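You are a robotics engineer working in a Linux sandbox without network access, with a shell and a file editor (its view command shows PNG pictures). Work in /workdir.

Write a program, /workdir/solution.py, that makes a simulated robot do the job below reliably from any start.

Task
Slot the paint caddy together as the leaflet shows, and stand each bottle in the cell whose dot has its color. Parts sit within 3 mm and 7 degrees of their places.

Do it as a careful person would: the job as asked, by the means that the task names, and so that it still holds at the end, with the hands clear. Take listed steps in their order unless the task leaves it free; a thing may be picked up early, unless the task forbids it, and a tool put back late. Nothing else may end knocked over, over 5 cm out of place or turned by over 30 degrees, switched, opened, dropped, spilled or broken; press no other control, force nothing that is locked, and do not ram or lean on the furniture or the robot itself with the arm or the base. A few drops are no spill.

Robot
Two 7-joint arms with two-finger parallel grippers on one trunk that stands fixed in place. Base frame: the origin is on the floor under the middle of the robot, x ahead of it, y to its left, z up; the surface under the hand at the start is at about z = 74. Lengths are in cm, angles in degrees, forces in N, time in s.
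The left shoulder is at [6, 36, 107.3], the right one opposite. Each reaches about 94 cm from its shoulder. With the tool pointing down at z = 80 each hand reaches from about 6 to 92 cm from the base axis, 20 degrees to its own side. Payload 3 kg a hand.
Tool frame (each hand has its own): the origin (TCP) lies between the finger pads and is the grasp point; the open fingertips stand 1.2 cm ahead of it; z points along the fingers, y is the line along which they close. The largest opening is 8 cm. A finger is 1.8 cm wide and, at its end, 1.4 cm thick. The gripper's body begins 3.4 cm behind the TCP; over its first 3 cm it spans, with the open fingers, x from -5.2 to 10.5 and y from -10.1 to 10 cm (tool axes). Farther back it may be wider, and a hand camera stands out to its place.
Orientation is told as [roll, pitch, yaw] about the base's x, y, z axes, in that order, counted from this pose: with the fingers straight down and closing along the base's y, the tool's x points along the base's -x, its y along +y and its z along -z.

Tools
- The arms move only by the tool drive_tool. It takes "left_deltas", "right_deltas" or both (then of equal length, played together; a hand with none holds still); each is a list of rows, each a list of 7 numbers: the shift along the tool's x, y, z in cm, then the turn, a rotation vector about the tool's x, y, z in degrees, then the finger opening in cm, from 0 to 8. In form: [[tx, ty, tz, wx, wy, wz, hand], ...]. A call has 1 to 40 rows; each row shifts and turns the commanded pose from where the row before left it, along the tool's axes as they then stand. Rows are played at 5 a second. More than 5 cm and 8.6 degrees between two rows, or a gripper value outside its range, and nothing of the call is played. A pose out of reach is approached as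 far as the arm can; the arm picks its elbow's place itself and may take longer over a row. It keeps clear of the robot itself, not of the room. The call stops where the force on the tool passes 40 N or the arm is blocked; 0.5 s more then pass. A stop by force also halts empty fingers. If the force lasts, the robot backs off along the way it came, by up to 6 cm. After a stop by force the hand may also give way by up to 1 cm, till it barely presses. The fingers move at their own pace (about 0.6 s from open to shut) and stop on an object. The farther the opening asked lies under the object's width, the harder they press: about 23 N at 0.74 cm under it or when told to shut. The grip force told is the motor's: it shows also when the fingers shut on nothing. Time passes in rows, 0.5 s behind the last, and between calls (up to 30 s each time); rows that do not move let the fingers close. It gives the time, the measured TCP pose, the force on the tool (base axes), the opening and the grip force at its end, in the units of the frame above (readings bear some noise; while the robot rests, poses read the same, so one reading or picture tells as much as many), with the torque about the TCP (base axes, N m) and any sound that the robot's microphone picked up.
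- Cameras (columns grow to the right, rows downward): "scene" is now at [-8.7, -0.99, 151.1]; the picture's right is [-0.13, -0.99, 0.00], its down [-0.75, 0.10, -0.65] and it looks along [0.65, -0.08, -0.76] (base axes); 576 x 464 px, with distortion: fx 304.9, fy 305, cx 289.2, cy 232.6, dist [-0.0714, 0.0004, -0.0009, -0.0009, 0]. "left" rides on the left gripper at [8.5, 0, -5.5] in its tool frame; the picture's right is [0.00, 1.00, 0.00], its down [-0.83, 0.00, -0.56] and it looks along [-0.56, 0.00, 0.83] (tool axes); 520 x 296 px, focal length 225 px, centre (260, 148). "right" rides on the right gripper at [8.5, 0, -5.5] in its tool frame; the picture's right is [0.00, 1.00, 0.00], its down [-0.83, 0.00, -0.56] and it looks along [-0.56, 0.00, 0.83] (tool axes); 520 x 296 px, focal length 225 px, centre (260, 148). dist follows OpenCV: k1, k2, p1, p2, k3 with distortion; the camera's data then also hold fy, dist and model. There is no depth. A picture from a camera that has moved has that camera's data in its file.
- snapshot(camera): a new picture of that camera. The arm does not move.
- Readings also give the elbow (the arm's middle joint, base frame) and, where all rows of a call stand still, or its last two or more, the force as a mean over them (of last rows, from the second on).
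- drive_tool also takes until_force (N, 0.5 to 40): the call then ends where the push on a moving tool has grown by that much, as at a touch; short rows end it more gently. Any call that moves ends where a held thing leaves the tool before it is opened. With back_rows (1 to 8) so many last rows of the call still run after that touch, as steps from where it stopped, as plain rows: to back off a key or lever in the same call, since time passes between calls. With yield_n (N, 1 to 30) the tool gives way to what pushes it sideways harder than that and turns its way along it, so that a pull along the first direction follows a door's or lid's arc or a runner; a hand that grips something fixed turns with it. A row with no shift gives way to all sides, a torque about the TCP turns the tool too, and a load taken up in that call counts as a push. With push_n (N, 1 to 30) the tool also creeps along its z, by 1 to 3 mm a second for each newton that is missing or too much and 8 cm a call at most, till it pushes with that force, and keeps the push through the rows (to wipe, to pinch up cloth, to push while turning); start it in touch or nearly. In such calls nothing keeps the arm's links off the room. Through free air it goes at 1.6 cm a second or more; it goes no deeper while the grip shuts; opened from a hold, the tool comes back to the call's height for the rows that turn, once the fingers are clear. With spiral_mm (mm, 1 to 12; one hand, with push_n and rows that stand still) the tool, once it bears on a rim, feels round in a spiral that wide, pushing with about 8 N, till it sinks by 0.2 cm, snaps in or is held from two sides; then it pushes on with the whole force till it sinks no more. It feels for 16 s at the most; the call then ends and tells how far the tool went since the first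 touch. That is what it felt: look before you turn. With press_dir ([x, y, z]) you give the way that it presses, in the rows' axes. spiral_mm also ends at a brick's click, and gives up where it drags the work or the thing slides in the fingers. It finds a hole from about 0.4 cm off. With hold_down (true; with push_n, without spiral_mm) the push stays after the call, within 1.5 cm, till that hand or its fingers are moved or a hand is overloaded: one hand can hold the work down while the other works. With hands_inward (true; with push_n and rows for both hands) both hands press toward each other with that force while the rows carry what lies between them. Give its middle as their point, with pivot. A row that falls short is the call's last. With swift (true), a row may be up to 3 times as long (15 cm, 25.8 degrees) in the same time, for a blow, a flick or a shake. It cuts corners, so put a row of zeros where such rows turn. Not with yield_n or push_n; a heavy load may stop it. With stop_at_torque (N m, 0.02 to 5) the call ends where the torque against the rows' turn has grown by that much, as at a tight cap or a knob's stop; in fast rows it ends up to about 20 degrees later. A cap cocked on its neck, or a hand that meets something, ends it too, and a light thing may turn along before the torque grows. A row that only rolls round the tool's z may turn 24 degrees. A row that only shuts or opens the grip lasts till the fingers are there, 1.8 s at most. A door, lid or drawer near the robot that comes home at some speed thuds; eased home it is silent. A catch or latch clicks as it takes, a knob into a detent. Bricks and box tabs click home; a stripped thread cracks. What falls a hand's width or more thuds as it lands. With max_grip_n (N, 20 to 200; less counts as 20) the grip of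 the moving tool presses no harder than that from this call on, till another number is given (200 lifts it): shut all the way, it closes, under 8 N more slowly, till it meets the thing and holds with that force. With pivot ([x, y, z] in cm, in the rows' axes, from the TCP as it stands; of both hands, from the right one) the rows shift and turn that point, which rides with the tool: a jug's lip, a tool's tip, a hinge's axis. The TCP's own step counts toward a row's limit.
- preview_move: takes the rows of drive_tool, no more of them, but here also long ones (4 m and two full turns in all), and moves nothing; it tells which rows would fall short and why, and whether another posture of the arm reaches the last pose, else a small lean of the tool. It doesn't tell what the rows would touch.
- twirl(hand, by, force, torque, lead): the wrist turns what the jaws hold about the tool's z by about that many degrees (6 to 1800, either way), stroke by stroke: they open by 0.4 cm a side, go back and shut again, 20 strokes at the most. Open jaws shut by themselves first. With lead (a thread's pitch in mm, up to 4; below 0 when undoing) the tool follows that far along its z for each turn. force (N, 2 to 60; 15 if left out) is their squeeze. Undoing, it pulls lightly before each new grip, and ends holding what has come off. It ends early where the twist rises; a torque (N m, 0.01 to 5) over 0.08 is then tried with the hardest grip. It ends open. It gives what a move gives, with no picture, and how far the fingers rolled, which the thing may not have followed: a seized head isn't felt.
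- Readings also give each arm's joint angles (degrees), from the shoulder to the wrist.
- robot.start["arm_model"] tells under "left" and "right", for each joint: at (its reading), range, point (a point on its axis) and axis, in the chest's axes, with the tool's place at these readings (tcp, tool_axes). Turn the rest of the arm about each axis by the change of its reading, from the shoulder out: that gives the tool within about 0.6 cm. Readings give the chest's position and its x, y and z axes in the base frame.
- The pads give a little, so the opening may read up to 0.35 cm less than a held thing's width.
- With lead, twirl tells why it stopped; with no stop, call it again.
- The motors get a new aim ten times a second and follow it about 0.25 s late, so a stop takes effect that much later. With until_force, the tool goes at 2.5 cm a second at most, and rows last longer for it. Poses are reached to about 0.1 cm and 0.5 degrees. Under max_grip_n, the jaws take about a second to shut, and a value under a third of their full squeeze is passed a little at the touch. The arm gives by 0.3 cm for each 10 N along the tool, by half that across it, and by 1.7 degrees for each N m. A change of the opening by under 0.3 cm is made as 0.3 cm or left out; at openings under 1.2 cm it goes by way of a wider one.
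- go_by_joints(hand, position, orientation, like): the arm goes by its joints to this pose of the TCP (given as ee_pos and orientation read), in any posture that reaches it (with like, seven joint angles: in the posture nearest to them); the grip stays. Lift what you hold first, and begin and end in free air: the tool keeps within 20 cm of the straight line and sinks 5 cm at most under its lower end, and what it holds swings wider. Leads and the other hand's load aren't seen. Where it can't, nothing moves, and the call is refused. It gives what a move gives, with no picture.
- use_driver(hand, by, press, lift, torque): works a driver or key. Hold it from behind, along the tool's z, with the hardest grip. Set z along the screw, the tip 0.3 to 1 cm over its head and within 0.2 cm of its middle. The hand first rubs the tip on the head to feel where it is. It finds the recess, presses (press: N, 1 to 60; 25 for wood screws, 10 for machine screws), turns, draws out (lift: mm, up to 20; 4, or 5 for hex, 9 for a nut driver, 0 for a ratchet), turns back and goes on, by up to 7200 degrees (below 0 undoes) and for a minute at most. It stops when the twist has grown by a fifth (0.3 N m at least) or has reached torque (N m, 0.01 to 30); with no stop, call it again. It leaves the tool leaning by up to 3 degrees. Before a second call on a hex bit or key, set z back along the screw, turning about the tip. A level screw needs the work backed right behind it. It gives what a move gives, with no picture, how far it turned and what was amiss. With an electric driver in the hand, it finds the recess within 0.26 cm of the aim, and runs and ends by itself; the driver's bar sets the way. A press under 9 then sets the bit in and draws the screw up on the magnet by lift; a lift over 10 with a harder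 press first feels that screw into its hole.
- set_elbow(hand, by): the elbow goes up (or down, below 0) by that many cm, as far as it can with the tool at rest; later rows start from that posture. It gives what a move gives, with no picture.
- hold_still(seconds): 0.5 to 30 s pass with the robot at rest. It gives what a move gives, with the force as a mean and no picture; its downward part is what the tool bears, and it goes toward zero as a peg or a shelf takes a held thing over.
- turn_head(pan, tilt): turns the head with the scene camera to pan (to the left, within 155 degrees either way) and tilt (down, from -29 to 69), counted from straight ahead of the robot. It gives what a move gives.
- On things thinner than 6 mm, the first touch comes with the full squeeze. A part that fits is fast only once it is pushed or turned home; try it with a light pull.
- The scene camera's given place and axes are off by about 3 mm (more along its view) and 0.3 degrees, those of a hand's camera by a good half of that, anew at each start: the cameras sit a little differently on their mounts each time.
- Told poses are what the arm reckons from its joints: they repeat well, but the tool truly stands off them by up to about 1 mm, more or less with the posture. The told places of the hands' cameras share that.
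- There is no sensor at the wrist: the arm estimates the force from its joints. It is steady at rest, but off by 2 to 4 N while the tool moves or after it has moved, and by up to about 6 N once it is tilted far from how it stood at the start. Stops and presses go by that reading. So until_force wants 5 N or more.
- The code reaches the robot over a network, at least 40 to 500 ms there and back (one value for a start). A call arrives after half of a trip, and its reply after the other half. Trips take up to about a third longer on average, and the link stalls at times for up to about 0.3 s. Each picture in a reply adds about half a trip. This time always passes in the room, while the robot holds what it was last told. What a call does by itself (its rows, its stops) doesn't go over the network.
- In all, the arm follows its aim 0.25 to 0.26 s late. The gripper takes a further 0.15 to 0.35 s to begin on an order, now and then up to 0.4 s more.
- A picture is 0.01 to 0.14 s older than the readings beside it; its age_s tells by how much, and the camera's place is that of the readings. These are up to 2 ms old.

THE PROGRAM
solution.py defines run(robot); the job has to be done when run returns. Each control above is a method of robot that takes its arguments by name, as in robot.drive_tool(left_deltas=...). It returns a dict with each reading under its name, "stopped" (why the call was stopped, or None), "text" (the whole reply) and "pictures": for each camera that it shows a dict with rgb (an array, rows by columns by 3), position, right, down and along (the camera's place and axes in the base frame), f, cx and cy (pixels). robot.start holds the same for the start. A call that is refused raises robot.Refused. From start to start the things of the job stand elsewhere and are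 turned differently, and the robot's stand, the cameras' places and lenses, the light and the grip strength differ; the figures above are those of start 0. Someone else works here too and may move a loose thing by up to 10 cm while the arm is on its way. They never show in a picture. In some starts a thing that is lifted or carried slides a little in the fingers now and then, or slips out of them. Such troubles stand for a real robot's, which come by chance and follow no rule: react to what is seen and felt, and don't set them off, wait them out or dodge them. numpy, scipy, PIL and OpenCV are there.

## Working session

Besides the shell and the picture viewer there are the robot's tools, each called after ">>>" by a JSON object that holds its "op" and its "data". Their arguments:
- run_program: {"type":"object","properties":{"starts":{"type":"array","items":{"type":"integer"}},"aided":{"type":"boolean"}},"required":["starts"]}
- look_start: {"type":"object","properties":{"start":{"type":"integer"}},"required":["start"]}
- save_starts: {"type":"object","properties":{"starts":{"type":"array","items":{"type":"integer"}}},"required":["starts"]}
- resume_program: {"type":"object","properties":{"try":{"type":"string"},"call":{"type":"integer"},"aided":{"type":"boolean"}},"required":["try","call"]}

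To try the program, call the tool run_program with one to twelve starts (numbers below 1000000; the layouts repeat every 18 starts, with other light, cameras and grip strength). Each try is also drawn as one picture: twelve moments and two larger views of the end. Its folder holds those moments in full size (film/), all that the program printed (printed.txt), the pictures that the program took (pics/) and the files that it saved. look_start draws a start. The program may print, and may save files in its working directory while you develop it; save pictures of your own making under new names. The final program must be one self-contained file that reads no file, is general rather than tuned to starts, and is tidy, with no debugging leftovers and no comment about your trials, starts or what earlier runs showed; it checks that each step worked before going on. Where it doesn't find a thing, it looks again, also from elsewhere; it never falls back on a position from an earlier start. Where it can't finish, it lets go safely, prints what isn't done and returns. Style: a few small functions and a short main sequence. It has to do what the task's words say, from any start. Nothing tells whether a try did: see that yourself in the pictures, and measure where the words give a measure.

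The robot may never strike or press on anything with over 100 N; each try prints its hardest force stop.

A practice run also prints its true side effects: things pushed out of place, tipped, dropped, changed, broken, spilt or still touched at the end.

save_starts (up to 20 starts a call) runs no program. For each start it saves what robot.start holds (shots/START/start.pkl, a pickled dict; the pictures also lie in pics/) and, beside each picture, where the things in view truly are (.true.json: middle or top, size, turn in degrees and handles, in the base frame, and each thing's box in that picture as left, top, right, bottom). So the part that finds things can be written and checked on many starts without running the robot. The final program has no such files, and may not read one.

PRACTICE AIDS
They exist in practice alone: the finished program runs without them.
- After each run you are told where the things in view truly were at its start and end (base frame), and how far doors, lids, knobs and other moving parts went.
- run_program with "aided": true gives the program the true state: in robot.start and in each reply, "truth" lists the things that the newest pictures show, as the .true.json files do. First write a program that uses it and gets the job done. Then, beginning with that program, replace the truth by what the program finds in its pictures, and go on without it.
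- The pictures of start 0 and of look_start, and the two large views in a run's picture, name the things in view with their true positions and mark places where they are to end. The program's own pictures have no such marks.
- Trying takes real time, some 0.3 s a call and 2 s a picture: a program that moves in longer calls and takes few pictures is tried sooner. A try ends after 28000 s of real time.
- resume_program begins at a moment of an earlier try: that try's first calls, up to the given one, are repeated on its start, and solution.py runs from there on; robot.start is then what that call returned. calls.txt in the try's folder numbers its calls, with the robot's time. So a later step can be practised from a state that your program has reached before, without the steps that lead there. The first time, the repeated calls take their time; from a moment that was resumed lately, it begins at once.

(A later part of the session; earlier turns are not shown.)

>>> {"op": "run_program", "data": {"starts": [183,184,185,186,187,188,189,190,191,192,193,194]}}

```text
start 183: the program ran to its end; ended at 1288 s after 561 calls; force stops 0; side effects: none; picture: runs/032_start183/film.png
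truly, at the start (base frame, cm): short caddy divider middle [61.7, 8.5, 77.7], turned 0.0 degrees; short caddy divider middle [76.7, 8.5, 77.7], turned 0.0 degrees; short caddy divider middle [61.7, 13.0, 77.7], turned 0.0 degrees; short caddy divider middle [76.7, 13.0, 77.7], turned 0.0 degrees; short caddy divider middle [61.7, 17.5, 77.7], turned 0.0 degrees; short caddy divider middle [76.7, 17.5, 77.7], turned 0.0 degrees; long caddy side middle [69.9, 22.0, 77.3], turned 0.0 degrees; long caddy side middle [69.9, 26.5, 77.3], turned 0.0 degrees; caddy handle panel middle [82.4, -13.0, 82.2], turned -90.0 degrees; sealed red acrylic bottle middle [55.9, -28.8, 79.9], turned -66.0 degrees; sealed orange acrylic bottle middle [58.4, -22.5, 79.9], turned 30.0 degrees; sealed yellow acrylic bottle middle [81.5, -45.6, 79.9], turned -132.0 degrees; sealed green acrylic bottle middle [68.3, -54.0, 79.0], turned -95.0 degrees; sealed teal acrylic bottle middle [80.4, -39.2, 79.9], turned -96.0 degrees; sealed blue acrylic bottle middle [80.9, -30.6, 79.9], turned 52.0 degrees; sealed purple acrylic bottle middle [72.9, -40.3, 79.9], turned 29.0 degrees
truly, at the end (base frame, cm): short caddy divider middle [69.4, -16.6, 78.3], turned -180.0 degrees; short caddy divider middle [69.4, -21.0, 78.3], turned -180.0 degrees; short caddy divider middle [69.4, -12.2, 78.3], turned 0.0 degrees; short caddy divider middle [69.4, -7.8, 78.3], turned 0.0 degrees; short caddy divider middle [69.4, -3.4, 78.3], turned 0.0 degrees; short caddy divider middle [69.4, 1.0, 78.3], turned 0.0 degrees; long caddy side middle [73.9, -10.0, 78.7], turned -90.0 degrees; long caddy side middle [65.1, -10.0, 78.7], turned -90.0 degrees; caddy handle panel middle [69.4, -10.0, 83.6], turned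 -90.0 degrees; sealed red acrylic bottle middle [67.2, -1.2, 81.3], turned 24.0 degrees; sealed orange acrylic bottle middle [67.2, -5.5, 81.3], turned 150.0 degrees; sealed yellow acrylic bottle middle [67.4, -10.0, 81.3], turned -162.0 degrees; sealed green acrylic bottle middle [67.3, -14.4, 81.3], turned 53.0 degrees; sealed teal acrylic bottle middle [67.3, -18.8, 81.3], turned -155.0 degrees; sealed blue acrylic bottle middle [71.6, -1.2, 81.3], turned 21.0 degrees; sealed purple acrylic bottle middle [71.7, -5.5, 81.3], turned -1.0 degrees
Setback: the divider slipped out of the fingers
Setback: the side is not where it was
Setback: the bottle slipped out of the fingers
The caddy is built, and each bottle stands in the cell of its colour.

start 184: the program ran to its end; ended at 970 s after 451 calls; force stops 0; side effects: none; picture: runs/032_start184/film.png
truly, at the start (base frame, cm): short caddy divider middle [61.7, 18.5, 77.7], turned 0.0 degrees; short caddy divider middle [76.7, 18.5, 77.7], turned 0.0 degrees; short caddy divider middle [61.7, 23.0, 77.7], turned 0.0 degrees; short caddy divider middle [76.7, 23.0, 77.7], turned 0.0 degrees; short caddy divider middle [61.7, 27.5, 77.7], turned 0.0 degrees; short caddy divider middle [76.7, 27.5, 77.7], turned 0.0 degrees; long caddy side middle [69.9, 32.0, 77.3], turned 0.0 degrees; long caddy side middle [69.9, 36.5, 77.3], turned 0.0 degrees; caddy handle panel middle [82.4, -3.0, 82.2], turned -90.0 degrees; sealed red acrylic bottle middle [54.2, -7.4, 79.9], turned 157.0 degrees; sealed orange acrylic bottle middle [57.7, -13.0, 79.9], turned -165.0 degrees; sealed yellow acrylic bottle middle [65.3, -39.5, 79.9], turned -160.0 degrees; sealed green acrylic bottle middle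 [75.7, -35.1, 79.9], turned -114.0 degrees; sealed teal acrylic bottle middle [78.3, -27.5, 79.9], turned 80.0 degrees; sealed blue acrylic bottle middle [84.3, -21.5, 79.9], turned 73.0 degrees; sealed purple acrylic bottle middle [92.2, -31.1, 75.7], turned -87.0 degrees
truly, at the end (base frame, cm): short caddy divider middle [69.4, -6.7, 78.3], turned 0.0 degrees; short caddy divider middle [69.3, -11.1, 78.3], turned 0.0 degrees; short caddy divider middle [69.4, 2.1, 78.3], turned 0.0 degrees; short caddy divider middle [69.4, -2.3, 78.3], turned 0.0 degrees; short caddy divider middle [69.4, 10.9, 78.3], turned 0.0 degrees; short caddy divider middle [69.4, 6.5, 78.3], turned 0.0 degrees; long caddy side middle [73.8, 0.0, 78.7], turned -90.0 degrees; long caddy side middle [65.0, -0.1, 78.7], turned -90.0 degrees; caddy handle panel middle [69.4, -0.1, 83.6], turned -90.0 degrees; sealed red acrylic bottle middle [67.2, 8.8, 81.3], turned -143.0 degrees; sealed orange acrylic bottle middle [67.3, 4.4, 81.3], turned 106.0 degrees; sealed yellow acrylic bottle middle [67.3, -0.1, 81.3], turned 171.0 degrees; sealed green acrylic bottle middle [67.2, -4.5, 81.3], turned -174.0 degrees; sealed teal acrylic bottle middle [67.3, -8.8, 81.3], turned 81.0 degrees; sealed blue acrylic bottle middle [71.7, 8.9, 81.3], turned 72.0 degrees; sealed purple acrylic bottle middle [71.6, 4.4, 81.3], turned -94.0 degrees
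The caddy is built, and each bottle stands in the cell of its colour.

start 185: the program ran to its end; ended at 1944 s after 800 calls; force stops 0; side effects: none; picture: runs/032_start185/film.png
truly, at the start (base frame, cm): short caddy divider middle [51.7, 18.5, 77.7], turned 0.0 degrees; short caddy divider middle [66.7, 18.5, 77.7], turned 0.0 degrees; short caddy divider middle [51.7, 23.0, 77.7], turned 0.0 degrees; short caddy divider middle [66.7, 23.0, 77.7], turned 0.0 degrees; short caddy divider middle [51.7, 27.5, 77.7], turned 0.0 degrees; short caddy divider middle [66.7, 27.5, 77.7], turned 0.0 degrees; long caddy side middle [59.9, 32.0, 77.3], turned 0.0 degrees; long caddy side middle [59.9, 36.5, 77.3], turned 0.0 degrees; caddy handle panel middle [72.4, -3.0, 82.2], turned -90.0 degrees; sealed red acrylic bottle middle [45.5, -25.4, 79.9], turned -124.0 degrees; sealed orange acrylic bottle middle [49.4, -19.0, 79.9], turned -86.0 degrees; sealed yellow acrylic bottle middle [59.1, -47.0, 75.7], turned 0.0 degrees; sealed green acrylic bottle middle [46.1, -34.9, 79.9], turned 113.0 degrees; sealed teal acrylic bottle middle [63.7, -27.2, 79.9], turned 139.0 degrees; sealed blue acrylic bottle middle [47.2, -10.2, 79.9], turned -174.0 degrees; sealed purple acrylic bottle middle [70.2, -22.6, 79.9], turned 138.0 degrees
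truly, at the end (base frame, cm): short caddy divider middle [59.4, 2.1, 78.3], turned 0.0 degrees; short caddy divider middle [59.5, -11.1, 78.3], turned -180.0 degrees; short caddy divider middle [59.5, -6.7, 78.3], turned -180.0 degrees; short caddy divider middle [59.5, -2.3, 78.3], turned 0.0 degrees; short caddy divider middle [59.4, 6.5, 78.3], turned 0.0 degrees; short caddy divider middle [59.4, 10.9, 78.3], turned 0.0 degrees; long caddy side middle [63.9, -0.1, 78.7], turned 90.0 degrees; long caddy side middle [55.1, -0.2, 78.7], turned -90.0 degrees; caddy handle panel middle [59.5, -0.1, 83.6], turned -90.0 degrees; sealed red acrylic bottle middle [57.0, 8.7, 81.3], turned -36.0 degrees; sealed orange acrylic bottle middle [57.1, 4.2, 81.3], turned 11.0 degrees; sealed yellow acrylic bottle middle [57.4, -0.1, 81.3], turned 139.0 degrees; sealed green acrylic bottle middle [57.2, -4.5, 81.3], turned 53.0 degrees; sealed teal acrylic bottle middle [57.3, -8.8, 81.3], turned -71.0 degrees; sealed blue acrylic bottle middle [61.7, 8.7, 81.3], turned 126.0 degrees; sealed purple acrylic bottle middle [61.8, 4.3, 81.3], turned 79.0 degrees
Setback: the divider slipped out of the fingers
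Setback: the divider slipped out of the fingers
Setback: the bottle slipped out of the fingers
The caddy is built, and each bottle stands in the cell of its colour.

start 186: the program ran to its end; ended at 887 s after 431 calls; force stops 0; side effects: none; picture: runs/032_start186/film.png
truly, at the start (base frame, cm): short caddy divider middle [51.7, 8.5, 77.7], turned 0.0 degrees; short caddy divider middle [66.7, 8.5, 77.7], turned 0.0 degrees; short caddy divider middle [51.7, 13.0, 77.7], turned 0.0 degrees; short caddy divider middle [66.7, 13.0, 77.7], turned 0.0 degrees; short caddy divider middle [51.7, 17.5, 77.7], turned 0.0 degrees; short caddy divider middle [66.7, 17.5, 77.7], turned 0.0 degrees; long caddy side middle [59.9, 22.0, 77.3], turned 0.0 degrees; long caddy side middle [59.9, 26.5, 77.3], turned 0.0 degrees; caddy handle panel middle [72.4, -13.0, 82.2], turned -90.0 degrees; sealed red acrylic bottle middle [47.2, -39.2, 79.9], turned -167.0 degrees; sealed orange acrylic bottle middle [49.4, -29.0, 79.9], turned -86.0 degrees; sealed yellow acrylic bottle middle [49.3, -56.2, 79.0], turned -54.0 degrees; sealed green acrylic bottle middle [77.1, -43.3, 79.0], turned 168.0 degrees; sealed teal acrylic bottle middle [58.2, -42.5, 79.9], turned 75.0 degrees; sealed blue acrylic bottle middle [71.9, -34.0, 79.9], turned -170.0 degrees; sealed purple acrylic bottle middle [63.4, -36.2, 79.9], turned -51.0 degrees
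truly, at the end (base frame, cm): short caddy divider middle [59.4, -21.0, 78.3], turned 0.0 degrees; short caddy divider middle [59.4, -16.6, 78.3], turned 0.0 degrees; short caddy divider middle [59.4, -12.2, 78.3], turned -180.0 degrees; short caddy divider middle [59.4, -7.8, 78.3], turned 0.0 degrees; short caddy divider middle [59.4, -3.4, 78.3], turned 0.0 degrees; short caddy divider middle [59.4, 1.0, 78.3], turned 0.0 degrees; long caddy side middle [63.8, -9.9, 78.7], turned 90.0 degrees; long caddy side middle [55.1, -9.9, 78.7], turned -90.0 degrees; caddy handle panel middle [59.5, -9.9, 83.6], turned -90.0 degrees; sealed red acrylic bottle middle [57.2, -1.1, 81.3], turned -76.0 degrees; sealed orange acrylic bottle middle [57.2, -5.4, 81.3], turned 34.0 degrees; sealed yellow acrylic bottle middle [57.4, -9.9, 81.3], turned -144.0 degrees; sealed green acrylic bottle middle [57.3, -14.3, 81.3], turned 137.0 degrees; sealed teal acrylic bottle middle [57.3, -18.7, 81.3], turned 75.0 degrees; sealed blue acrylic bottle middle [61.8, -1.1, 81.3], turned 160.0 degrees; sealed purple acrylic bottle middle [61.8, -5.5, 81.3], turned -107.0 degrees
The caddy is built, and each bottle stands in the cell of its colour.

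start 187: the program ran to its end; ended at 1008 s after 505 calls; force stops 0; side effects: none; picture: runs/032_start187/film.png
truly, at the start (base frame, cm): short caddy divider middle [66.7, 13.5, 77.7], turned 0.0 degrees; short caddy divider middle [81.7, 13.5, 77.7], turned 0.0 degrees; short caddy divider middle [66.7, 18.0, 77.7], turned 0.0 degrees; short caddy divider middle [81.7, 18.0, 77.7], turned 0.0 degrees; short caddy divider middle [66.7, 22.5, 77.7], turned 0.0 degrees; short caddy divider middle [81.7, 22.5, 77.7], turned 0.0 degrees; long caddy side middle [74.9, 27.0, 77.3], turned 0.0 degrees; long caddy side middle [74.9, 31.5, 77.3], turned 0.0 degrees; caddy handle panel middle [87.4, -8.0, 82.2], turned -90.0 degrees; sealed red acrylic bottle middle [58.5, -1.2, 79.9], turned -16.0 degrees; sealed orange acrylic bottle middle [69.1, -29.3, 79.9], turned 126.0 degrees; sealed yellow acrylic bottle middle [76.1, -52.1, 75.7], turned -177.0 degrees; sealed green acrylic bottle middle [65.8, -43.5, 79.9], turned 86.0 degrees; sealed teal acrylic bottle middle [87.9, -26.5, 79.9], turned -11.0 degrees; sealed blue acrylic bottle middle [63.9, -16.0, 79.9], turned -163.0 degrees; sealed purple acrylic bottle middle [80.8, -22.7, 79.9], turned -59.0 degrees
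truly, at the end (base frame, cm): short caddy divider middle [74.5, -11.6, 78.3], turned 0.0 degrees; short caddy divider middle [74.6, -16.0, 78.3], turned 0.0 degrees; short caddy divider middle [74.5, -2.8, 78.3], turned -180.0 degrees; short caddy divider middle [74.5, -7.2, 78.3], turned 0.0 degrees; short caddy divider middle [74.5, 6.0, 78.3], turned 0.0 degrees; short caddy divider middle [74.5, 1.6, 78.3], turned 0.0 degrees; long caddy side middle [78.9, -5.0, 78.7], turned -90.0 degrees; long caddy side middle [70.1, -5.0, 78.7], turned -90.0 degrees; caddy handle panel middle [74.5, -5.0, 83.6], turned -90.0 degrees; sealed red acrylic bottle middle [72.3, 3.8, 81.3], turned -135.0 degrees; sealed orange acrylic bottle middle [72.4, -0.6, 81.3], turned 96.0 degrees; sealed yellow acrylic bottle middle [72.5, -5.0, 81.3], turned -140.0 degrees; sealed green acrylic bottle middle [72.4, -9.4, 81.3], turned 57.0 degrees; sealed teal acrylic bottle middle [72.5, -13.9, 81.3], turned -11.0 degrees; sealed blue acrylic bottle middle [76.7, 3.8, 81.3], turned 137.0 degrees; sealed purple acrylic bottle middle [76.8, -0.5, 81.3], turned -119.0 degrees
The caddy is built, and each bottle stands in the cell of its colour.

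start 188: the program ran to its end; ended at 1026 s after 497 calls; force stops 0; side effects: none; picture: runs/032_start188/film.png
truly, at the start (base frame, cm): short caddy divider middle [51.7, 13.5, 77.7], turned 0.0 degrees; short caddy divider middle [66.7, 13.5, 77.7], turned 0.0 degrees; short caddy divider middle [51.7, 18.0, 77.7], turned 0.0 degrees; short caddy divider middle [66.7, 18.0, 77.7], turned 0.0 degrees; short caddy divider middle [51.7, 22.5, 77.7], turned 0.0 degrees; short caddy divider middle [66.7, 22.5, 77.7], turned 0.0 degrees; long caddy side middle [59.9, 27.0, 77.3], turned 0.0 degrees; long caddy side middle [59.9, 31.5, 77.3], turned 0.0 degrees; caddy handle panel middle [72.4, -8.0, 82.2], turned -90.0 degrees; sealed red acrylic bottle middle [56.7, -34.2, 79.9], turned -179.0 degrees; sealed orange acrylic bottle middle [48.9, -26.8, 79.9], turned 110.0 degrees; sealed yellow acrylic bottle middle [49.1, -52.8, 75.7], turned 177.0 degrees; sealed green acrylic bottle middle [65.2, -44.7, 79.9], turned -30.0 degrees; sealed teal acrylic bottle middle [73.9, -33.0, 79.9], turned 58.0 degrees; sealed blue acrylic bottle middle [70.4, -27.0, 79.9], turned -67.0 degrees; sealed purple acrylic bottle middle [66.6, -37.8, 79.9], turned 86.0 degrees
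truly, at the end (base frame, cm): short caddy divider middle [59.4, -16.0, 78.3], turned 180.0 degrees; short caddy divider middle [59.4, -11.6, 78.3], turned 0.0 degrees; short caddy divider middle [59.4, -7.2, 78.3], turned 180.0 degrees; short caddy divider middle [59.4, -2.8, 78.3], turned 0.0 degrees; short caddy divider middle [59.4, 1.6, 78.3], turned 0.0 degrees; short caddy divider middle [59.5, 6.0, 78.3], turned 0.0 degrees; long caddy side middle [63.9, -5.0, 78.7], turned 90.0 degrees; long caddy side middle [55.1, -4.9, 78.7], turned -90.0 degrees; caddy handle panel middle [59.5, -5.0, 83.6], turned -90.0 degrees; sealed red acrylic bottle middle [57.4, 3.8, 81.3], turned -119.0 degrees; sealed orange acrylic bottle middle [57.2, -0.6, 81.3], turned -130.0 degrees; sealed yellow acrylic bottle middle [57.4, -4.9, 81.3], turned -17.0 degrees; sealed green acrylic bottle middle [57.3, -9.3, 81.3], turned -60.0 degrees; sealed teal acrylic bottle middle [57.1, -13.7, 81.3], turned -152.0 degrees; sealed blue acrylic bottle middle [61.6, 3.8, 81.3], turned -127.0 degrees; sealed purple acrylic bottle middle [61.7, -0.7, 81.3], turned 26.0 degrees
The caddy is built, and each bottle stands in the cell of its colour.

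start 189: the program ran to its end; ended at 1061 s after 531 calls; force stops 0; side effects: none; picture: runs/032_start189/film.png
truly, at the start (base frame, cm): short caddy divider middle [56.7, 13.5, 77.7], turned 0.0 degrees; short caddy divider middle [71.7, 13.5, 77.7], turned 0.0 degrees; short caddy divider middle [56.7, 18.0, 77.7], turned 0.0 degrees; short caddy divider middle [71.7, 18.0, 77.7], turned 0.0 degrees; short caddy divider middle [56.7, 22.5, 77.7], turned 0.0 degrees; short caddy divider middle [71.7, 22.5, 77.7], turned 0.0 degrees; long caddy side middle [64.9, 27.0, 77.3], turned 0.0 degrees; long caddy side middle [64.9, 31.5, 77.3], turned 0.0 degrees; caddy handle panel middle [77.4, -8.0, 82.2], turned -90.0 degrees; sealed red acrylic bottle middle [49.0, -35.1, 79.9], turned -65.0 degrees; sealed orange acrylic bottle middle [54.4, -24.0, 79.9], turned -86.0 degrees; sealed yellow acrylic bottle middle [58.2, -43.1, 79.9], turned -14.0 degrees; sealed green acrylic bottle middle [65.8, -51.0, 79.0], turned -114.0 degrees; sealed teal acrylic bottle middle [78.5, -32.3, 79.9], turned -168.0 degrees; sealed blue acrylic bottle middle [75.5, -25.8, 79.9], turned -29.0 degrees; sealed purple acrylic bottle middle [51.4, -15.6, 79.9], turned -28.0 degrees
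truly, at the end (base frame, cm): short caddy divider middle [64.4, -16.1, 78.3], turned -180.0 degrees; short caddy divider middle [64.4, -11.7, 78.3], turned 0.0 degrees; short caddy divider middle [64.4, -2.9, 78.3], turned 0.0 degrees; short caddy divider middle [64.4, -7.3, 78.3], turned -180.0 degrees; short caddy divider middle [64.4, 1.5, 78.3], turned 0.0 degrees; short caddy divider middle [64.4, 5.9, 78.3], turned 0.0 degrees; long caddy side middle [68.8, -5.1, 78.7], turned -90.0 degrees; long caddy side middle [60.0, -5.1, 78.7], turned -90.0 degrees; caddy handle panel middle [64.4, -5.1, 83.6], turned -90.0 degrees; sealed red acrylic bottle middle [62.1, 3.8, 81.3], turned 55.0 degrees; sealed orange acrylic bottle middle [62.2, -0.6, 81.3], turned 34.0 degrees; sealed yellow acrylic bottle middle [62.4, -4.9, 81.3], turned -44.0 degrees; sealed green acrylic bottle middle [62.3, -9.5, 81.3], turned -144.0 degrees; sealed teal acrylic bottle middle [62.0, -13.8, 81.3], turned -77.0 degrees; sealed blue acrylic bottle middle [66.7, 3.8, 81.3], turned -59.0 degrees; sealed purple acrylic bottle middle [66.8, -0.7, 81.3], turned -118.0 degrees
Setback: the divider slipped out of the fingers
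Setback: the bottle slipped out of the fingers
The caddy is built, and each bottle stands in the cell of its colour.

start 190: the program ran to its end; ended at 954 s after 466 calls; force stops 0; side effects: none; picture: runs/032_start190/film.png
truly, at the start (base frame, cm): short caddy divider middle [61.7, 13.5, 77.7], turned 0.0 degrees; short caddy divider middle [76.7, 13.5, 77.7], turned 0.0 degrees; short caddy divider middle [61.7, 18.0, 77.7], turned 0.0 degrees; short caddy divider middle [76.7, 18.0, 77.7], turned 0.0 degrees; short caddy divider middle [61.7, 22.5, 77.7], turned 0.0 degrees; short caddy divider middle [76.7, 22.5, 77.7], turned 0.0 degrees; long caddy side middle [69.9, 27.0, 77.3], turned 0.0 degrees; long caddy side middle [69.9, 31.5, 77.3], turned 0.0 degrees; caddy handle panel middle [82.4, -8.0, 82.2], turned -90.0 degrees; sealed red acrylic bottle middle [55.5, -4.0, 79.9], turned 84.0 degrees; sealed orange acrylic bottle middle [57.6, -29.8, 79.9], turned 100.0 degrees; sealed yellow acrylic bottle middle [84.1, -38.6, 79.9], turned -104.0 degrees; sealed green acrylic bottle middle [64.4, -52.1, 75.7], turned -179.0 degrees; sealed teal acrylic bottle middle [82.4, -33.0, 79.9], turned 23.0 degrees; sealed blue acrylic bottle middle [74.2, -23.6, 79.9], turned 141.0 degrees; sealed purple acrylic bottle middle [73.4, -31.2, 79.9], turned -51.0 degrees
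truly, at the end (base frame, cm): short caddy divider middle [69.4, -11.6, 78.3], turned 0.0 degrees; short caddy divider middle [69.4, -16.0, 78.3], turned 0.0 degrees; short caddy divider middle [69.4, -2.8, 78.3], turned -180.0 degrees; short caddy divider middle [69.4, -7.2, 78.3], turned 0.0 degrees; short caddy divider middle [69.4, 6.0, 78.3], turned 0.0 degrees; short caddy divider middle [69.4, 1.6, 78.3], turned 0.0 degrees; long caddy side middle [73.9, -5.0, 78.7], turned -90.0 degrees; long caddy side middle [65.0, -5.0, 78.7], turned -90.0 degrees; caddy handle panel middle [69.4, -5.0, 83.6], turned -90.0 degrees; sealed red acrylic bottle middle [67.2, 3.8, 81.3], turned 144.0 degrees; sealed orange acrylic bottle middle [67.2, -0.5, 81.3], turned 40.0 degrees; sealed yellow acrylic bottle middle [67.2, -5.0, 81.3], turned -134.0 degrees; sealed green acrylic bottle middle [67.3, -9.5, 81.3], turned 5.0 degrees; sealed teal acrylic bottle middle [67.0, -13.9, 81.3], turned 82.0 degrees; sealed blue acrylic bottle middle [71.7, 3.8, 81.3], turned 109.0 degrees; sealed purple acrylic bottle middle [71.7, -0.6, 81.3], turned -111.0 degrees
The caddy is built, and each bottle stands in the cell of its colour.

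start 191: the program ran to its end; ended at 1762 s after 879 calls; force stops 0; side effects: none; picture: runs/032_start191/film.png
truly, at the start (base frame, cm): short caddy divider middle [61.7, 23.5, 77.7], turned 0.0 degrees; short caddy divider middle [76.7, 23.5, 77.7], turned 0.0 degrees; short caddy divider middle [61.7, 28.0, 77.7], turned 0.0 degrees; short caddy divider middle [76.7, 28.0, 77.7], turned 0.0 degrees; short caddy divider middle [61.7, 32.5, 77.7], turned 0.0 degrees; short caddy divider middle [76.7, 32.5, 77.7], turned 0.0 degrees; long caddy side middle [69.9, 37.0, 77.3], turned 0.0 degrees; long caddy side middle [69.9, 41.5, 77.3], turned 0.0 degrees; caddy handle panel middle [82.4, 2.0, 82.2], turned -90.0 degrees; sealed red acrylic bottle middle [57.3, 6.6, 79.9], turned 101.0 degrees; sealed orange acrylic bottle middle [59.4, -14.0, 79.9], turned -86.0 degrees; sealed yellow acrylic bottle middle [79.1, -42.4, 75.7], turned 177.0 degrees; sealed green acrylic bottle middle [65.2, -33.6, 79.9], turned 9.0 degrees; sealed teal acrylic bottle middle [57.8, -21.4, 79.9], turned 142.0 degrees; sealed blue acrylic bottle middle [92.1, -24.8, 75.7], turned 92.0 degrees; sealed purple acrylic bottle middle [57.6, -3.7, 79.9], turned 115.0 degrees
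truly, at the end (base frame, cm): short caddy divider middle [69.6, -1.6, 78.3], turned 0.0 degrees; short caddy divider middle [69.6, -6.0, 78.3], turned 0.0 degrees; short caddy divider middle [69.6, 7.2, 78.3], turned -180.0 degrees; short caddy divider middle [69.6, 2.8, 78.3], turned 0.0 degrees; short caddy divider middle [69.5, 16.0, 78.3], turned 0.0 degrees; short caddy divider middle [69.5, 11.6, 78.3], turned 0.0 degrees; long caddy side middle [74.0, 5.0, 78.7], turned 90.0 degrees; long caddy side middle [65.2, 4.9, 78.7], turned -90.0 degrees; caddy handle panel middle [69.6, 5.0, 83.6], turned -90.0 degrees; sealed red acrylic bottle middle [67.4, 13.8, 81.3], turned 162.0 degrees; sealed orange acrylic bottle middle [67.5, 9.4, 81.3], turned 4.0 degrees; sealed yellow acrylic bottle middle [67.4, 5.0, 81.3], turned -117.0 degrees; sealed green acrylic bottle middle [67.5, 0.6, 81.3], turned -51.0 degrees; sealed teal acrylic bottle middle [67.4, -3.7, 81.3], turned -128.0 degrees; sealed blue acrylic bottle middle [71.6, 13.8, 81.3], turned 132.0 degrees; sealed purple acrylic bottle middle [71.7, 9.4, 81.3], turned 168.0 degrees
Setback: the divider slipped out of the fingers
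Setback: the divider slipped out of the fingers
Setback: the side slipped out of the fingers
Setback: no bottle can be reached
The caddy is built, and each bottle stands in the cell of its colour.

start 192: the program ran to its end; ended at 1049 s after 506 calls; force stops 0; side effects: none; picture: runs/032_start192/film.png
truly, at the start (base frame, cm): short caddy divider middle [56.7, 23.5, 77.7], turned 0.0 degrees; short caddy divider middle [71.7, 23.5, 77.7], turned 0.0 degrees; short caddy divider middle [56.7, 28.0, 77.7], turned 0.0 degrees; short caddy divider middle [71.7, 28.0, 77.7], turned 0.0 degrees; short caddy divider middle [56.7, 32.5, 77.7], turned 0.0 degrees; short caddy divider middle [71.7, 32.5, 77.7], turned 0.0 degrees; long caddy side middle [64.9, 37.0, 77.3], turned 0.0 degrees; long caddy side middle [64.9, 41.5, 77.3], turned 0.0 degrees; caddy handle panel middle [77.4, 2.0, 82.2], turned -90.0 degrees; sealed red acrylic bottle middle [51.3, 12.8, 79.9], turned 120.0 degrees; sealed orange acrylic bottle middle [52.7, -12.3, 79.9], turned 8.0 degrees; sealed yellow acrylic bottle middle [60.0, -28.0, 79.9], turned -33.0 degrees; sealed green acrylic bottle middle [52.7, -31.8, 79.9], turned 97.0 degrees; sealed teal acrylic bottle middle [68.9, -27.9, 79.9], turned 90.0 degrees; sealed blue acrylic bottle middle [86.4, -22.0, 75.7], turned 90.0 degrees; sealed purple acrylic bottle middle [74.6, -15.2, 79.9], turned -164.0 degrees
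truly, at the end (base frame, cm): short caddy divider middle [64.5, -1.6, 78.3], turned 0.0 degrees; short caddy divider middle [64.4, -6.0, 78.3], turned 0.0 degrees; short caddy divider middle [64.5, 7.2, 78.3], turned 0.0 degrees; short caddy divider middle [64.5, 2.8, 78.3], turned 0.0 degrees; short caddy divider middle [64.6, 16.1, 78.3], turned 0.0 degrees; short caddy divider middle [64.5, 11.7, 78.3], turned 180.0 degrees; long caddy side middle [68.9, 5.0, 78.7], turned -90.0 degrees; long caddy side middle [60.1, 5.1, 78.7], turned -90.0 degrees; caddy handle panel middle [64.5, 5.1, 83.6], turned -90.0 degrees; sealed red acrylic bottle middle [62.4, 13.9, 81.3], turned 179.0 degrees; sealed orange acrylic bottle middle [62.4, 9.6, 81.3], turned 98.0 degrees; sealed yellow acrylic bottle middle [62.4, 5.1, 81.3], turned -98.0 degrees; sealed green acrylic bottle middle [62.3, 0.7, 81.3], turned 37.0 degrees; sealed teal acrylic bottle middle [62.2, -3.7, 81.3], turned -120.0 degrees; sealed blue acrylic bottle middle [66.9, 14.0, 81.3], turned 105.0 degrees; sealed purple acrylic bottle middle [66.8, 9.6, 81.3], turned 135.0 degrees
Setback: the hand met something on its way to the bottle
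The caddy is built, and each bottle stands in the cell of its colour.

start 193: the program ran to its end; ended at 1045 s after 470 calls; force stops 0; side effects: none; picture: runs/032_start193/film.png
truly, at the start (base frame, cm): short caddy divider middle [51.7, 23.5, 77.7], turned 0.0 degrees; short caddy divider middle [66.7, 23.5, 77.7], turned 0.0 degrees; short caddy divider middle [51.7, 28.0, 77.7], turned 0.0 degrees; short caddy divider middle [66.7, 28.0, 77.7], turned 0.0 degrees; short caddy divider middle [51.7, 32.5, 77.7], turned 0.0 degrees; short caddy divider middle [66.7, 32.5, 77.7], turned 0.0 degrees; long caddy side middle [59.9, 37.0, 77.3], turned 0.0 degrees; long caddy side middle [59.9, 41.5, 77.3], turned 0.0 degrees; caddy handle panel middle [72.4, 2.0, 82.2], turned -90.0 degrees; sealed red acrylic bottle middle [49.0, -4.0, 79.9], turned 89.0 degrees; sealed orange acrylic bottle middle [51.0, -19.3, 79.9], turned -6.0 degrees; sealed yellow acrylic bottle middle [68.9, -34.0, 79.9], turned -135.0 degrees; sealed green acrylic bottle middle [47.0, -30.1, 79.9], turned -151.0 degrees; sealed teal acrylic bottle middle [82.8, -26.7, 75.7], turned 88.0 degrees; sealed blue acrylic bottle middle [43.5, -10.1, 79.9], turned -84.0 degrees; sealed purple acrylic bottle middle [64.8, -27.8, 79.9], turned -41.0 degrees
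truly, at the end (base frame, cm): short caddy divider middle [59.4, -1.6, 78.3], turned -180.0 degrees; short caddy divider middle [59.5, -6.0, 78.3], turned -180.0 degrees; short caddy divider middle [59.4, 7.2, 78.3], turned 0.0 degrees; short caddy divider middle [59.4, 2.8, 78.3], turned 0.0 degrees; short caddy divider middle [59.4, 16.1, 78.3], turned 0.0 degrees; short caddy divider middle [59.4, 11.6, 78.3], turned 0.0 degrees; long caddy side middle [63.8, 5.1, 78.7], turned 90.0 degrees; long caddy side middle [55.0, 5.0, 78.7], turned -90.0 degrees; caddy handle panel middle [59.4, 5.1, 83.6], turned -90.0 degrees; sealed red acrylic bottle middle [57.2, 13.9, 81.3], turned 180.0 degrees; sealed orange acrylic bottle middle [57.3, 9.5, 81.3], turned -65.0 degrees; sealed yellow acrylic bottle middle [57.2, 5.0, 81.3], turned 165.0 degrees; sealed green acrylic bottle middle [57.3, 0.7, 81.3], turned -31.0 degrees; sealed teal acrylic bottle middle [57.3, -3.8, 81.3], turned 170.0 degrees; sealed blue acrylic bottle middle [61.7, 13.9, 81.3], turned 65.0 degrees; sealed purple acrylic bottle middle [61.8, 9.4, 81.3], turned -131.0 degrees
The caddy is built, and each bottle stands in the cell of its colour.

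start 194: the program ran to its end; ended at 887 s after 446 calls; force stops 0; side effects: none; picture: runs/032_start194/film.png
truly, at the start (base frame, cm): short caddy divider middle [51.7, 28.5, 77.7], turned 0.0 degrees; short caddy divider middle [66.7, 28.5, 77.7], turned 0.0 degrees; short caddy divider middle [51.7, 33.0, 77.7], turned 0.0 degrees; short caddy divider middle [66.7, 33.0, 77.7], turned 0.0 degrees; short caddy divider middle [51.7, 37.5, 77.7], turned 0.0 degrees; short caddy divider middle [66.7, 37.5, 77.7], turned 0.0 degrees; long caddy side middle [59.9, 42.0, 77.3], turned 0.0 degrees; long caddy side middle [59.9, 46.5, 77.3], turned 0.0 degrees; caddy handle panel middle [72.4, 7.0, 82.2], turned -90.0 degrees; sealed red acrylic bottle middle [44.4, -2.9, 79.9], turned 168.0 degrees; sealed orange acrylic bottle middle [49.4, -9.0, 79.9], turned -86.0 degrees; sealed yellow acrylic bottle middle [62.2, -26.2, 79.9], turned 160.0 degrees; sealed green acrylic bottle middle [51.3, -24.1, 79.9], turned 178.0 degrees; sealed teal acrylic bottle middle [62.8, -17.3, 79.9], turned 72.0 degrees; sealed blue acrylic bottle middle [72.2, -10.9, 79.9], turned -17.0 degrees; sealed pink acrylic bottle middle [73.2, -18.2, 79.9], turned -70.0 degrees
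truly, at the end (base frame, cm): short caddy divider middle [59.4, -1.0, 78.3], turned 0.0 degrees; short caddy divider middle [59.4, 3.4, 78.3], turned 0.0 degrees; short caddy divider middle [59.4, 7.8, 78.3], turned 0.0 degrees; short caddy divider middle [59.4, 12.1, 78.3], turned 0.0 degrees; short caddy divider middle [59.4, 16.6, 78.3], turned 0.0 degrees; short caddy divider middle [59.4, 21.0, 78.3], turned 0.0 degrees; long caddy side middle [63.8, 9.9, 78.7], turned -90.0 degrees; long caddy side middle [55.0, 9.9, 78.7], turned -90.0 degrees; caddy handle panel middle [59.4, 10.0, 83.6], turned -90.0 degrees; sealed red acrylic bottle middle [57.1, 18.9, 81.3], turned -132.0 degrees; sealed orange acrylic bottle middle [57.4, 14.3, 81.3], turned -26.0 degrees; sealed yellow acrylic bottle middle [57.2, 9.9, 81.3], turned 100.0 degrees; sealed green acrylic bottle middle [57.2, 5.7, 81.3], turned 118.0 degrees; sealed teal acrylic bottle middle [57.1, 1.2, 81.3], turned -138.0 degrees; sealed blue acrylic bottle middle [61.6, 18.7, 81.3], turned -137.0 degrees; sealed purple acrylic bottle middle [61.7, 14.4, 81.3], turned -153.0 degrees
The caddy is built, and each bottle stands in the cell of its colour.
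```

```bash
cd /workdir && cat dev/t_end.py dev/t_dots.py; python3 dev/t_end.py 032 && python3 dev/t_dots.py 032; ls runs/032_start183 runs/032_start183/film; md5sum solution.py
```

```text
# t_end.py run : the caddy in the final survey of each start of a run
import sys, glob, json, re, numpy as np, cv2
tiles=[]
for d in sorted(glob.glob('/workdir/runs/%s_*'%sys.argv[1])):
    ps=sorted(glob.glob(d+'/pics/*.png'), key=lambda p:int(p.split('/')[-1].split('_')[0]))
    s=int(d.split('start')[-1])%18
    B=[(54.4,0),(69.4,-5),(59.4,-5),(69.4,-10),(69.4,0),(59.4,0),(59.4,-10),(74.4,-5),(59.4,-5),(64.4,-5),(69.4,-5),(69.4,5),(64.4,5),(59.4,5),(59.4,10),(59.4,0),(54.4,-5),(59.4,5)][s]
    p=ps[-5]; im=cv2.imread(p); j=json.load(open(p[:-3]+'json'))
    R=np.array([j['right'],j['down'],j['along']]); e=np.array(j['position'])
    # rectify on the plane of the caps
    u,v=np.meshgrid(np.linspace(14,-14,420),np.linspace(7,-7,210))
    P=np.dstack([B[0]+v,B[1]+u,np.full(u.shape,86.3)]); c=(P-e)@R.T
    m=(j['f']*c[...,:2]/c[...,2:]+(j['cx'],j['cy'])).astype(np.float32)
    t=cv2.remap(im,m,None,cv2.INTER_CUBIC); cv2.putText(t,d.split('/')[-1],(3,14),0,0.5,(0,255,255),1); tiles.append(t)
while len(tiles)%3: tiles.append(tiles[0]*0)
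cv2.imwrite('/workdir/v/a.png',np.vstack([np.hstack(tiles[i:i+3]) for i in range(0,len(tiles),3)]))
# t_end.py run : the caddy in the final survey of each start of a run
import sys, glob, json, re, numpy as np, cv2
tiles=[]
for d in sorted(glob.glob('/workdir/runs/%s_*'%sys.argv[1])):
    ps=sorted(glob.glob(d+'/pics/*.png'), key=lambda p:int(p.split('/')[-1].split('_')[0]))
    s=int(d.split('start')[-1])%18
    B=[(54.4,0),(69.4,-5),(59.4,-5),(69.4,-10),(69.4,0),(59.4,0),(59.4,-10),(74.4,-5),(59.4,-5),(64.4,-5),(69.4,-5),(69.4,5),(64.4,5),(59.4,5),(59.4,10),(59.4,0),(54.4,-5),(59.4,5)][s]
    p=ps[7]; im=cv2.imread(p); j=json.load(open(p[:-3]+'json'))
    R=np.array([j['right'],j['down'],j['along']]); e=np.array(j['position'])
    # rectify on the plane of the caps
    u,v=np.meshgrid(np.linspace(14,-14,420),np.linspace(7,-7,210))
    P=np.dstack([B[0]+v,B[1]+u,np.full(u.shape,76.3)]); c=(P-e)@R.T
    m=(j['f']*c[...,:2]/c[...,2:]+(j['cx'],j['cy'])).astype(np.float32)
    t=cv2.remap(im,m,None,cv2.INTER_CUBIC); cv2.putText(t,d.split('/')[-1],(3,14),0,0.5,(0,255,255),1); tiles.append(t)
while len(tiles)%3: tiles.append(tiles[0]*0)
cv2.imwrite('/workdir/v/b.png',np.vstack([np.hstack(tiles[i:i+3]) for i in range(0,len(tiles),3)]))
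runs/032_start183:
calls.txt
film
film.png
pics
printed.txt
solution.py

runs/032_start183/film:
00_0s.png
01_41s.png
02_77s.png
03_115s.png
04_198s.png
05_278s.png
06_449s.png
07_624s.png
08_812s.png
09_954s.png
10_1115s.png
11_1288s.png
27e5927ebb26c1e455918bf84bbccf04  solution.py
```

View /workdir/v/a.png

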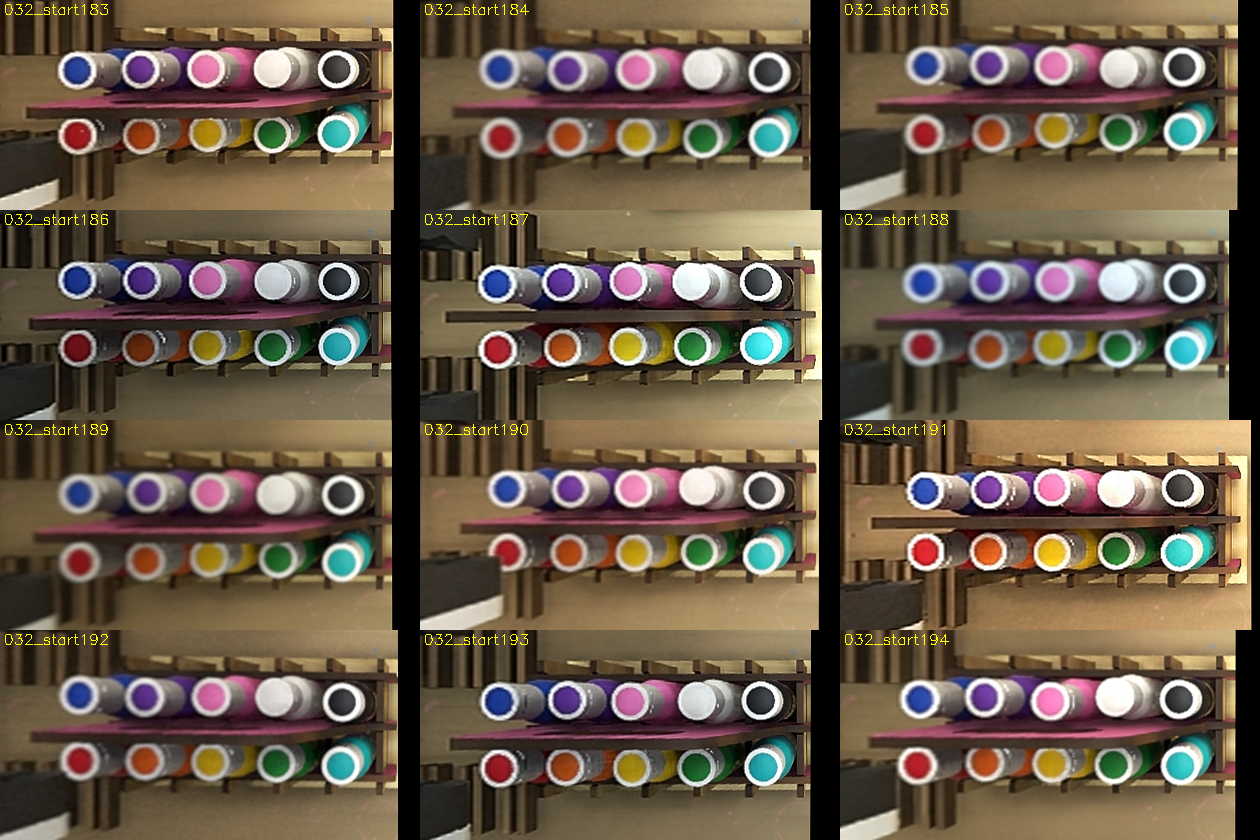

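View /workdir/v/b.png

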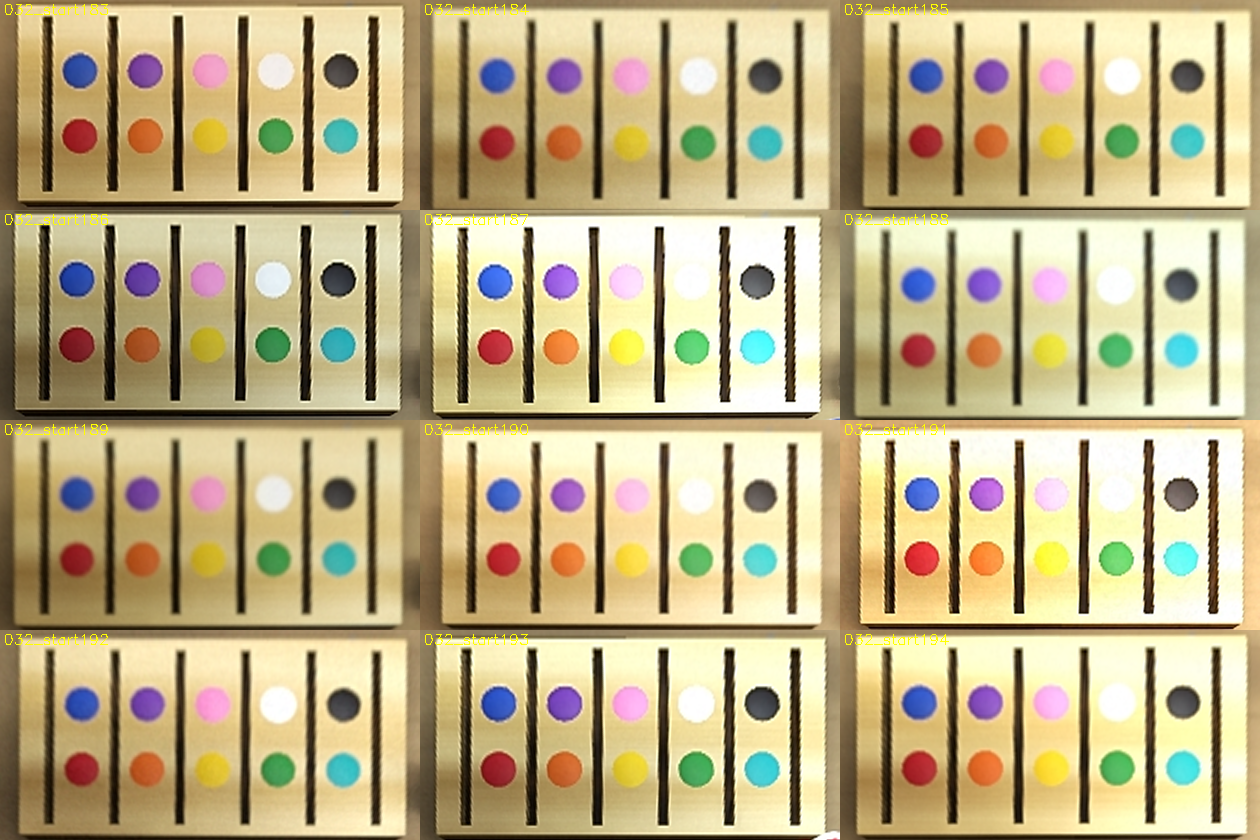

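View /workdir/runs/032_start191/film.png

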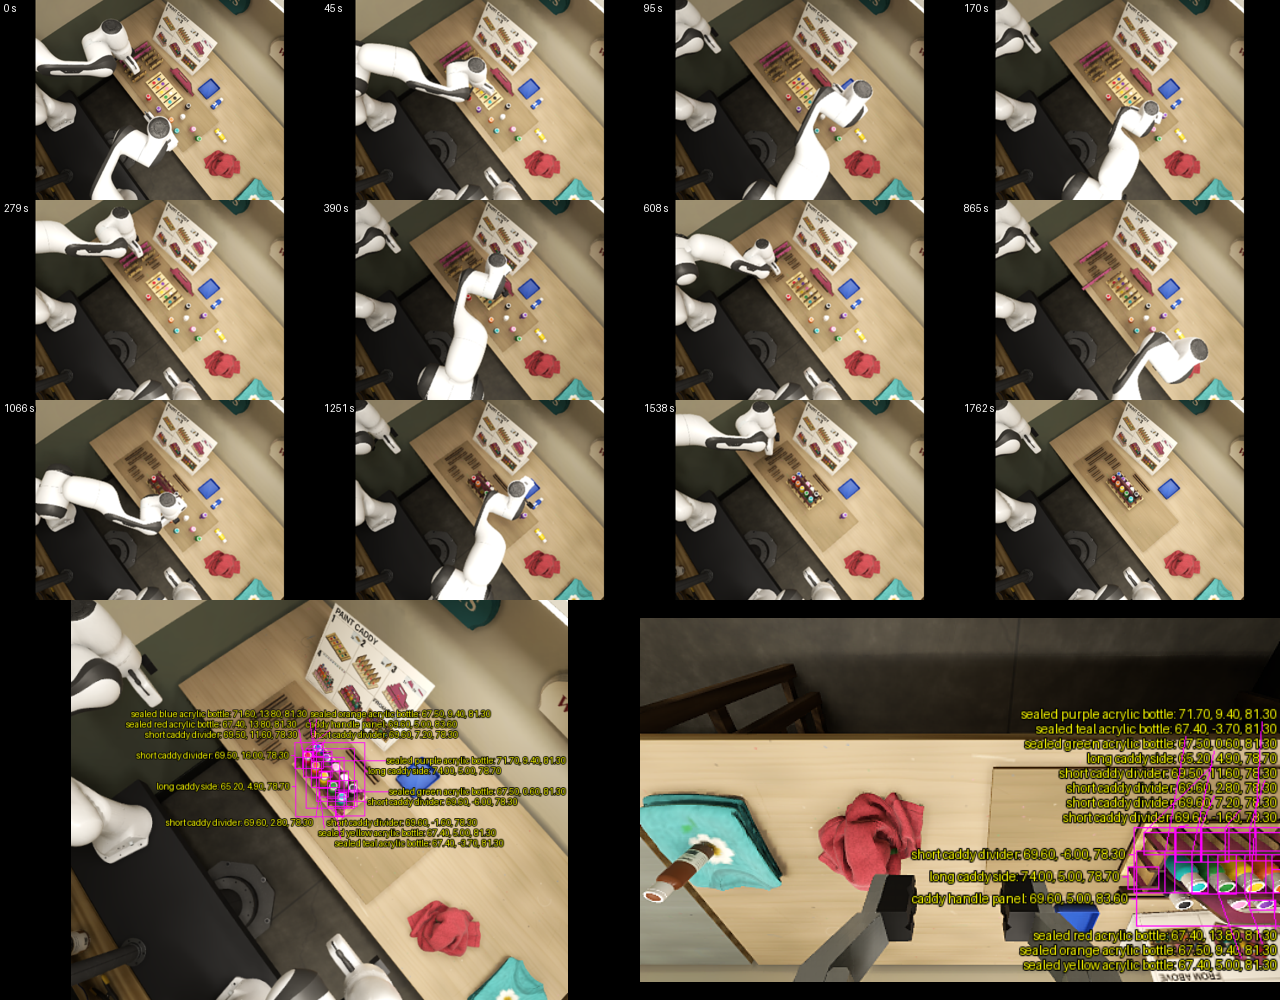

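```bash
cd /workdir && cat runs/032_start183/printed.txt; head -c 600 runs/032_start183/calls.txt; echo; awk '{print}' runs/032_start183/calls.txt | sed -n '60,300p' | cut -c1-70 | grep -n snapshot | awk '{printf "%s | ", $0} END{print ""}' | cut -c1-5000; cat dev/t_pic.py
```

```text
Setback: the divider slipped out of the fingers
Setback: the side is not where it was
Setback: the bottle slipped out of the fingers
The caddy is built, and each bottle stands in the cell of its colour.
1 2.5 s drive_tool
2 5.1 s drive_tool
3 5.5 s snapshot
4 6.0 s snapshot
5 13.7 s drive_tool
6 16.4 s drive_tool
7 18.8 s drive_tool
8 19.2 s snapshot
9 22.3 s drive_tool
10 25.1 s drive_tool
11 26.7 s set_elbow
12 29.6 s drive_tool
13 30.1 s snapshot
14 32.9 s drive_tool
15 35.5 s drive_tool
16 35.9 s snapshot
17 41.2 s drive_tool
18 44.5 s drive_tool
19 47.6 s drive_tool
20 48.0 s snapshot
21 51.0 s drive_tool
22 53.7 s drive_tool
23 55.1 s set_elbow
24 57.8 s drive_tool
25 58.2 s snapshot
26 60.0 s set_elbow
27 62.6 s drive_tool
28 65.2 s drive_tool
29 65.6 s snapshot
30 67.9 s drive_tool
31
3:62 156.3 s snapshot | 8:67 164.6 s snapshot | 14:73 188.6 s snapshot | 16:75 191.0 s snapshot | 23:82 202.0 s snapshot | 28:87 213.6 s snapshot | 32:91 220.1 s snapshot | 39:98 245.3 s snapshot | 41:100 247.5 s snapshot | 47:106 257.3 s snapshot | 49:108 261.6 s snapshot | 53:112 268.2 s snapshot | 56:115 278.0 s snapshot | 58:117 280.3 s snapshot | 64:123 290.1 s snapshot | 67:126 300.9 s snapshot | 71:130 307.4 s snapshot | 74:133 316.8 s snapshot | 76:135 319.1 s snapshot | 82:141 328.6 s snapshot | 84:143 333.1 s snapshot | 88:147 339.6 s snapshot | 98:157 359.7 s snapshot | 101:160 365.5 s snapshot | 104:163 371.2 s snapshot | 107:166 377.1 s snapshot | 111:170 387.8 s snapshot | 114:173 393.9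 s snapshot | 117:176 399.9 s snapshot | 119:178 403.5 s snapshot | 121:180 406.9 s snapshot | 123:182 410.1 s snapshot | 125:184 426.3 s snapshot | 129:188 432.9 s snapshot | 132:191 439.9 s snapshot | 134:193 442.1 s snapshot | 140:199 451.7 s snapshot | 143:202 463.6 s snapshot | 147:206 470.5 s snapshot | 150:209 478.6 s snapshot | 152:211 480.8 s snapshot | 158:217 490.6 s snapshot | 162:221 502.0 s snapshot | 170:229 521.0 s snapshot | 173:232 526.7 s snapshot | 176:235 532.4 s snapshot | 179:238 538.2 s snapshot | 183:242 549.0 s snapshot | 186:245 555.1 s snapshot | 189:248 561.4 s snapshot | 191:250 564.8 s snapshot | 193:252 568.2 s snapshot | 195:254 571.4 s snapshot | 198:257 589.8 s snapshot | 202:261 596.4 s snapshot | 207:266 613.4 s snapshot | 209:268 615.6 s snapshot | 216:275 629.3 s snapshot | 220:279 637.1 s snapshot | 224:283 644.0 s snapshot | 228:287 657.9 s snapshot | 230:289 660.1 s snapshot | 237:296 674.0 s snapshot | 
import sys; sys.path.insert(0,'dev')
from lib import *
# t_pic.py scale cols run:call ...
ims=[]; labs=[]; C={}
for a in sys.argv[3:]:
    r,n=a.split(':'); 
    if r not in C: C[r]=shots(r)
    n=min(C[r],key=lambda k:abs(k-int(n))); im=C[r][n][1]['rgb'].astype(float)
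    ims.append(np.clip(im*(120/max(im.mean(),60)),0,255).astype(np.uint8)); labs.append(f'{r}:{n}')
mont(ims,int(sys.argv[2]),sc=float(sys.argv[1]),labels=labs)
```

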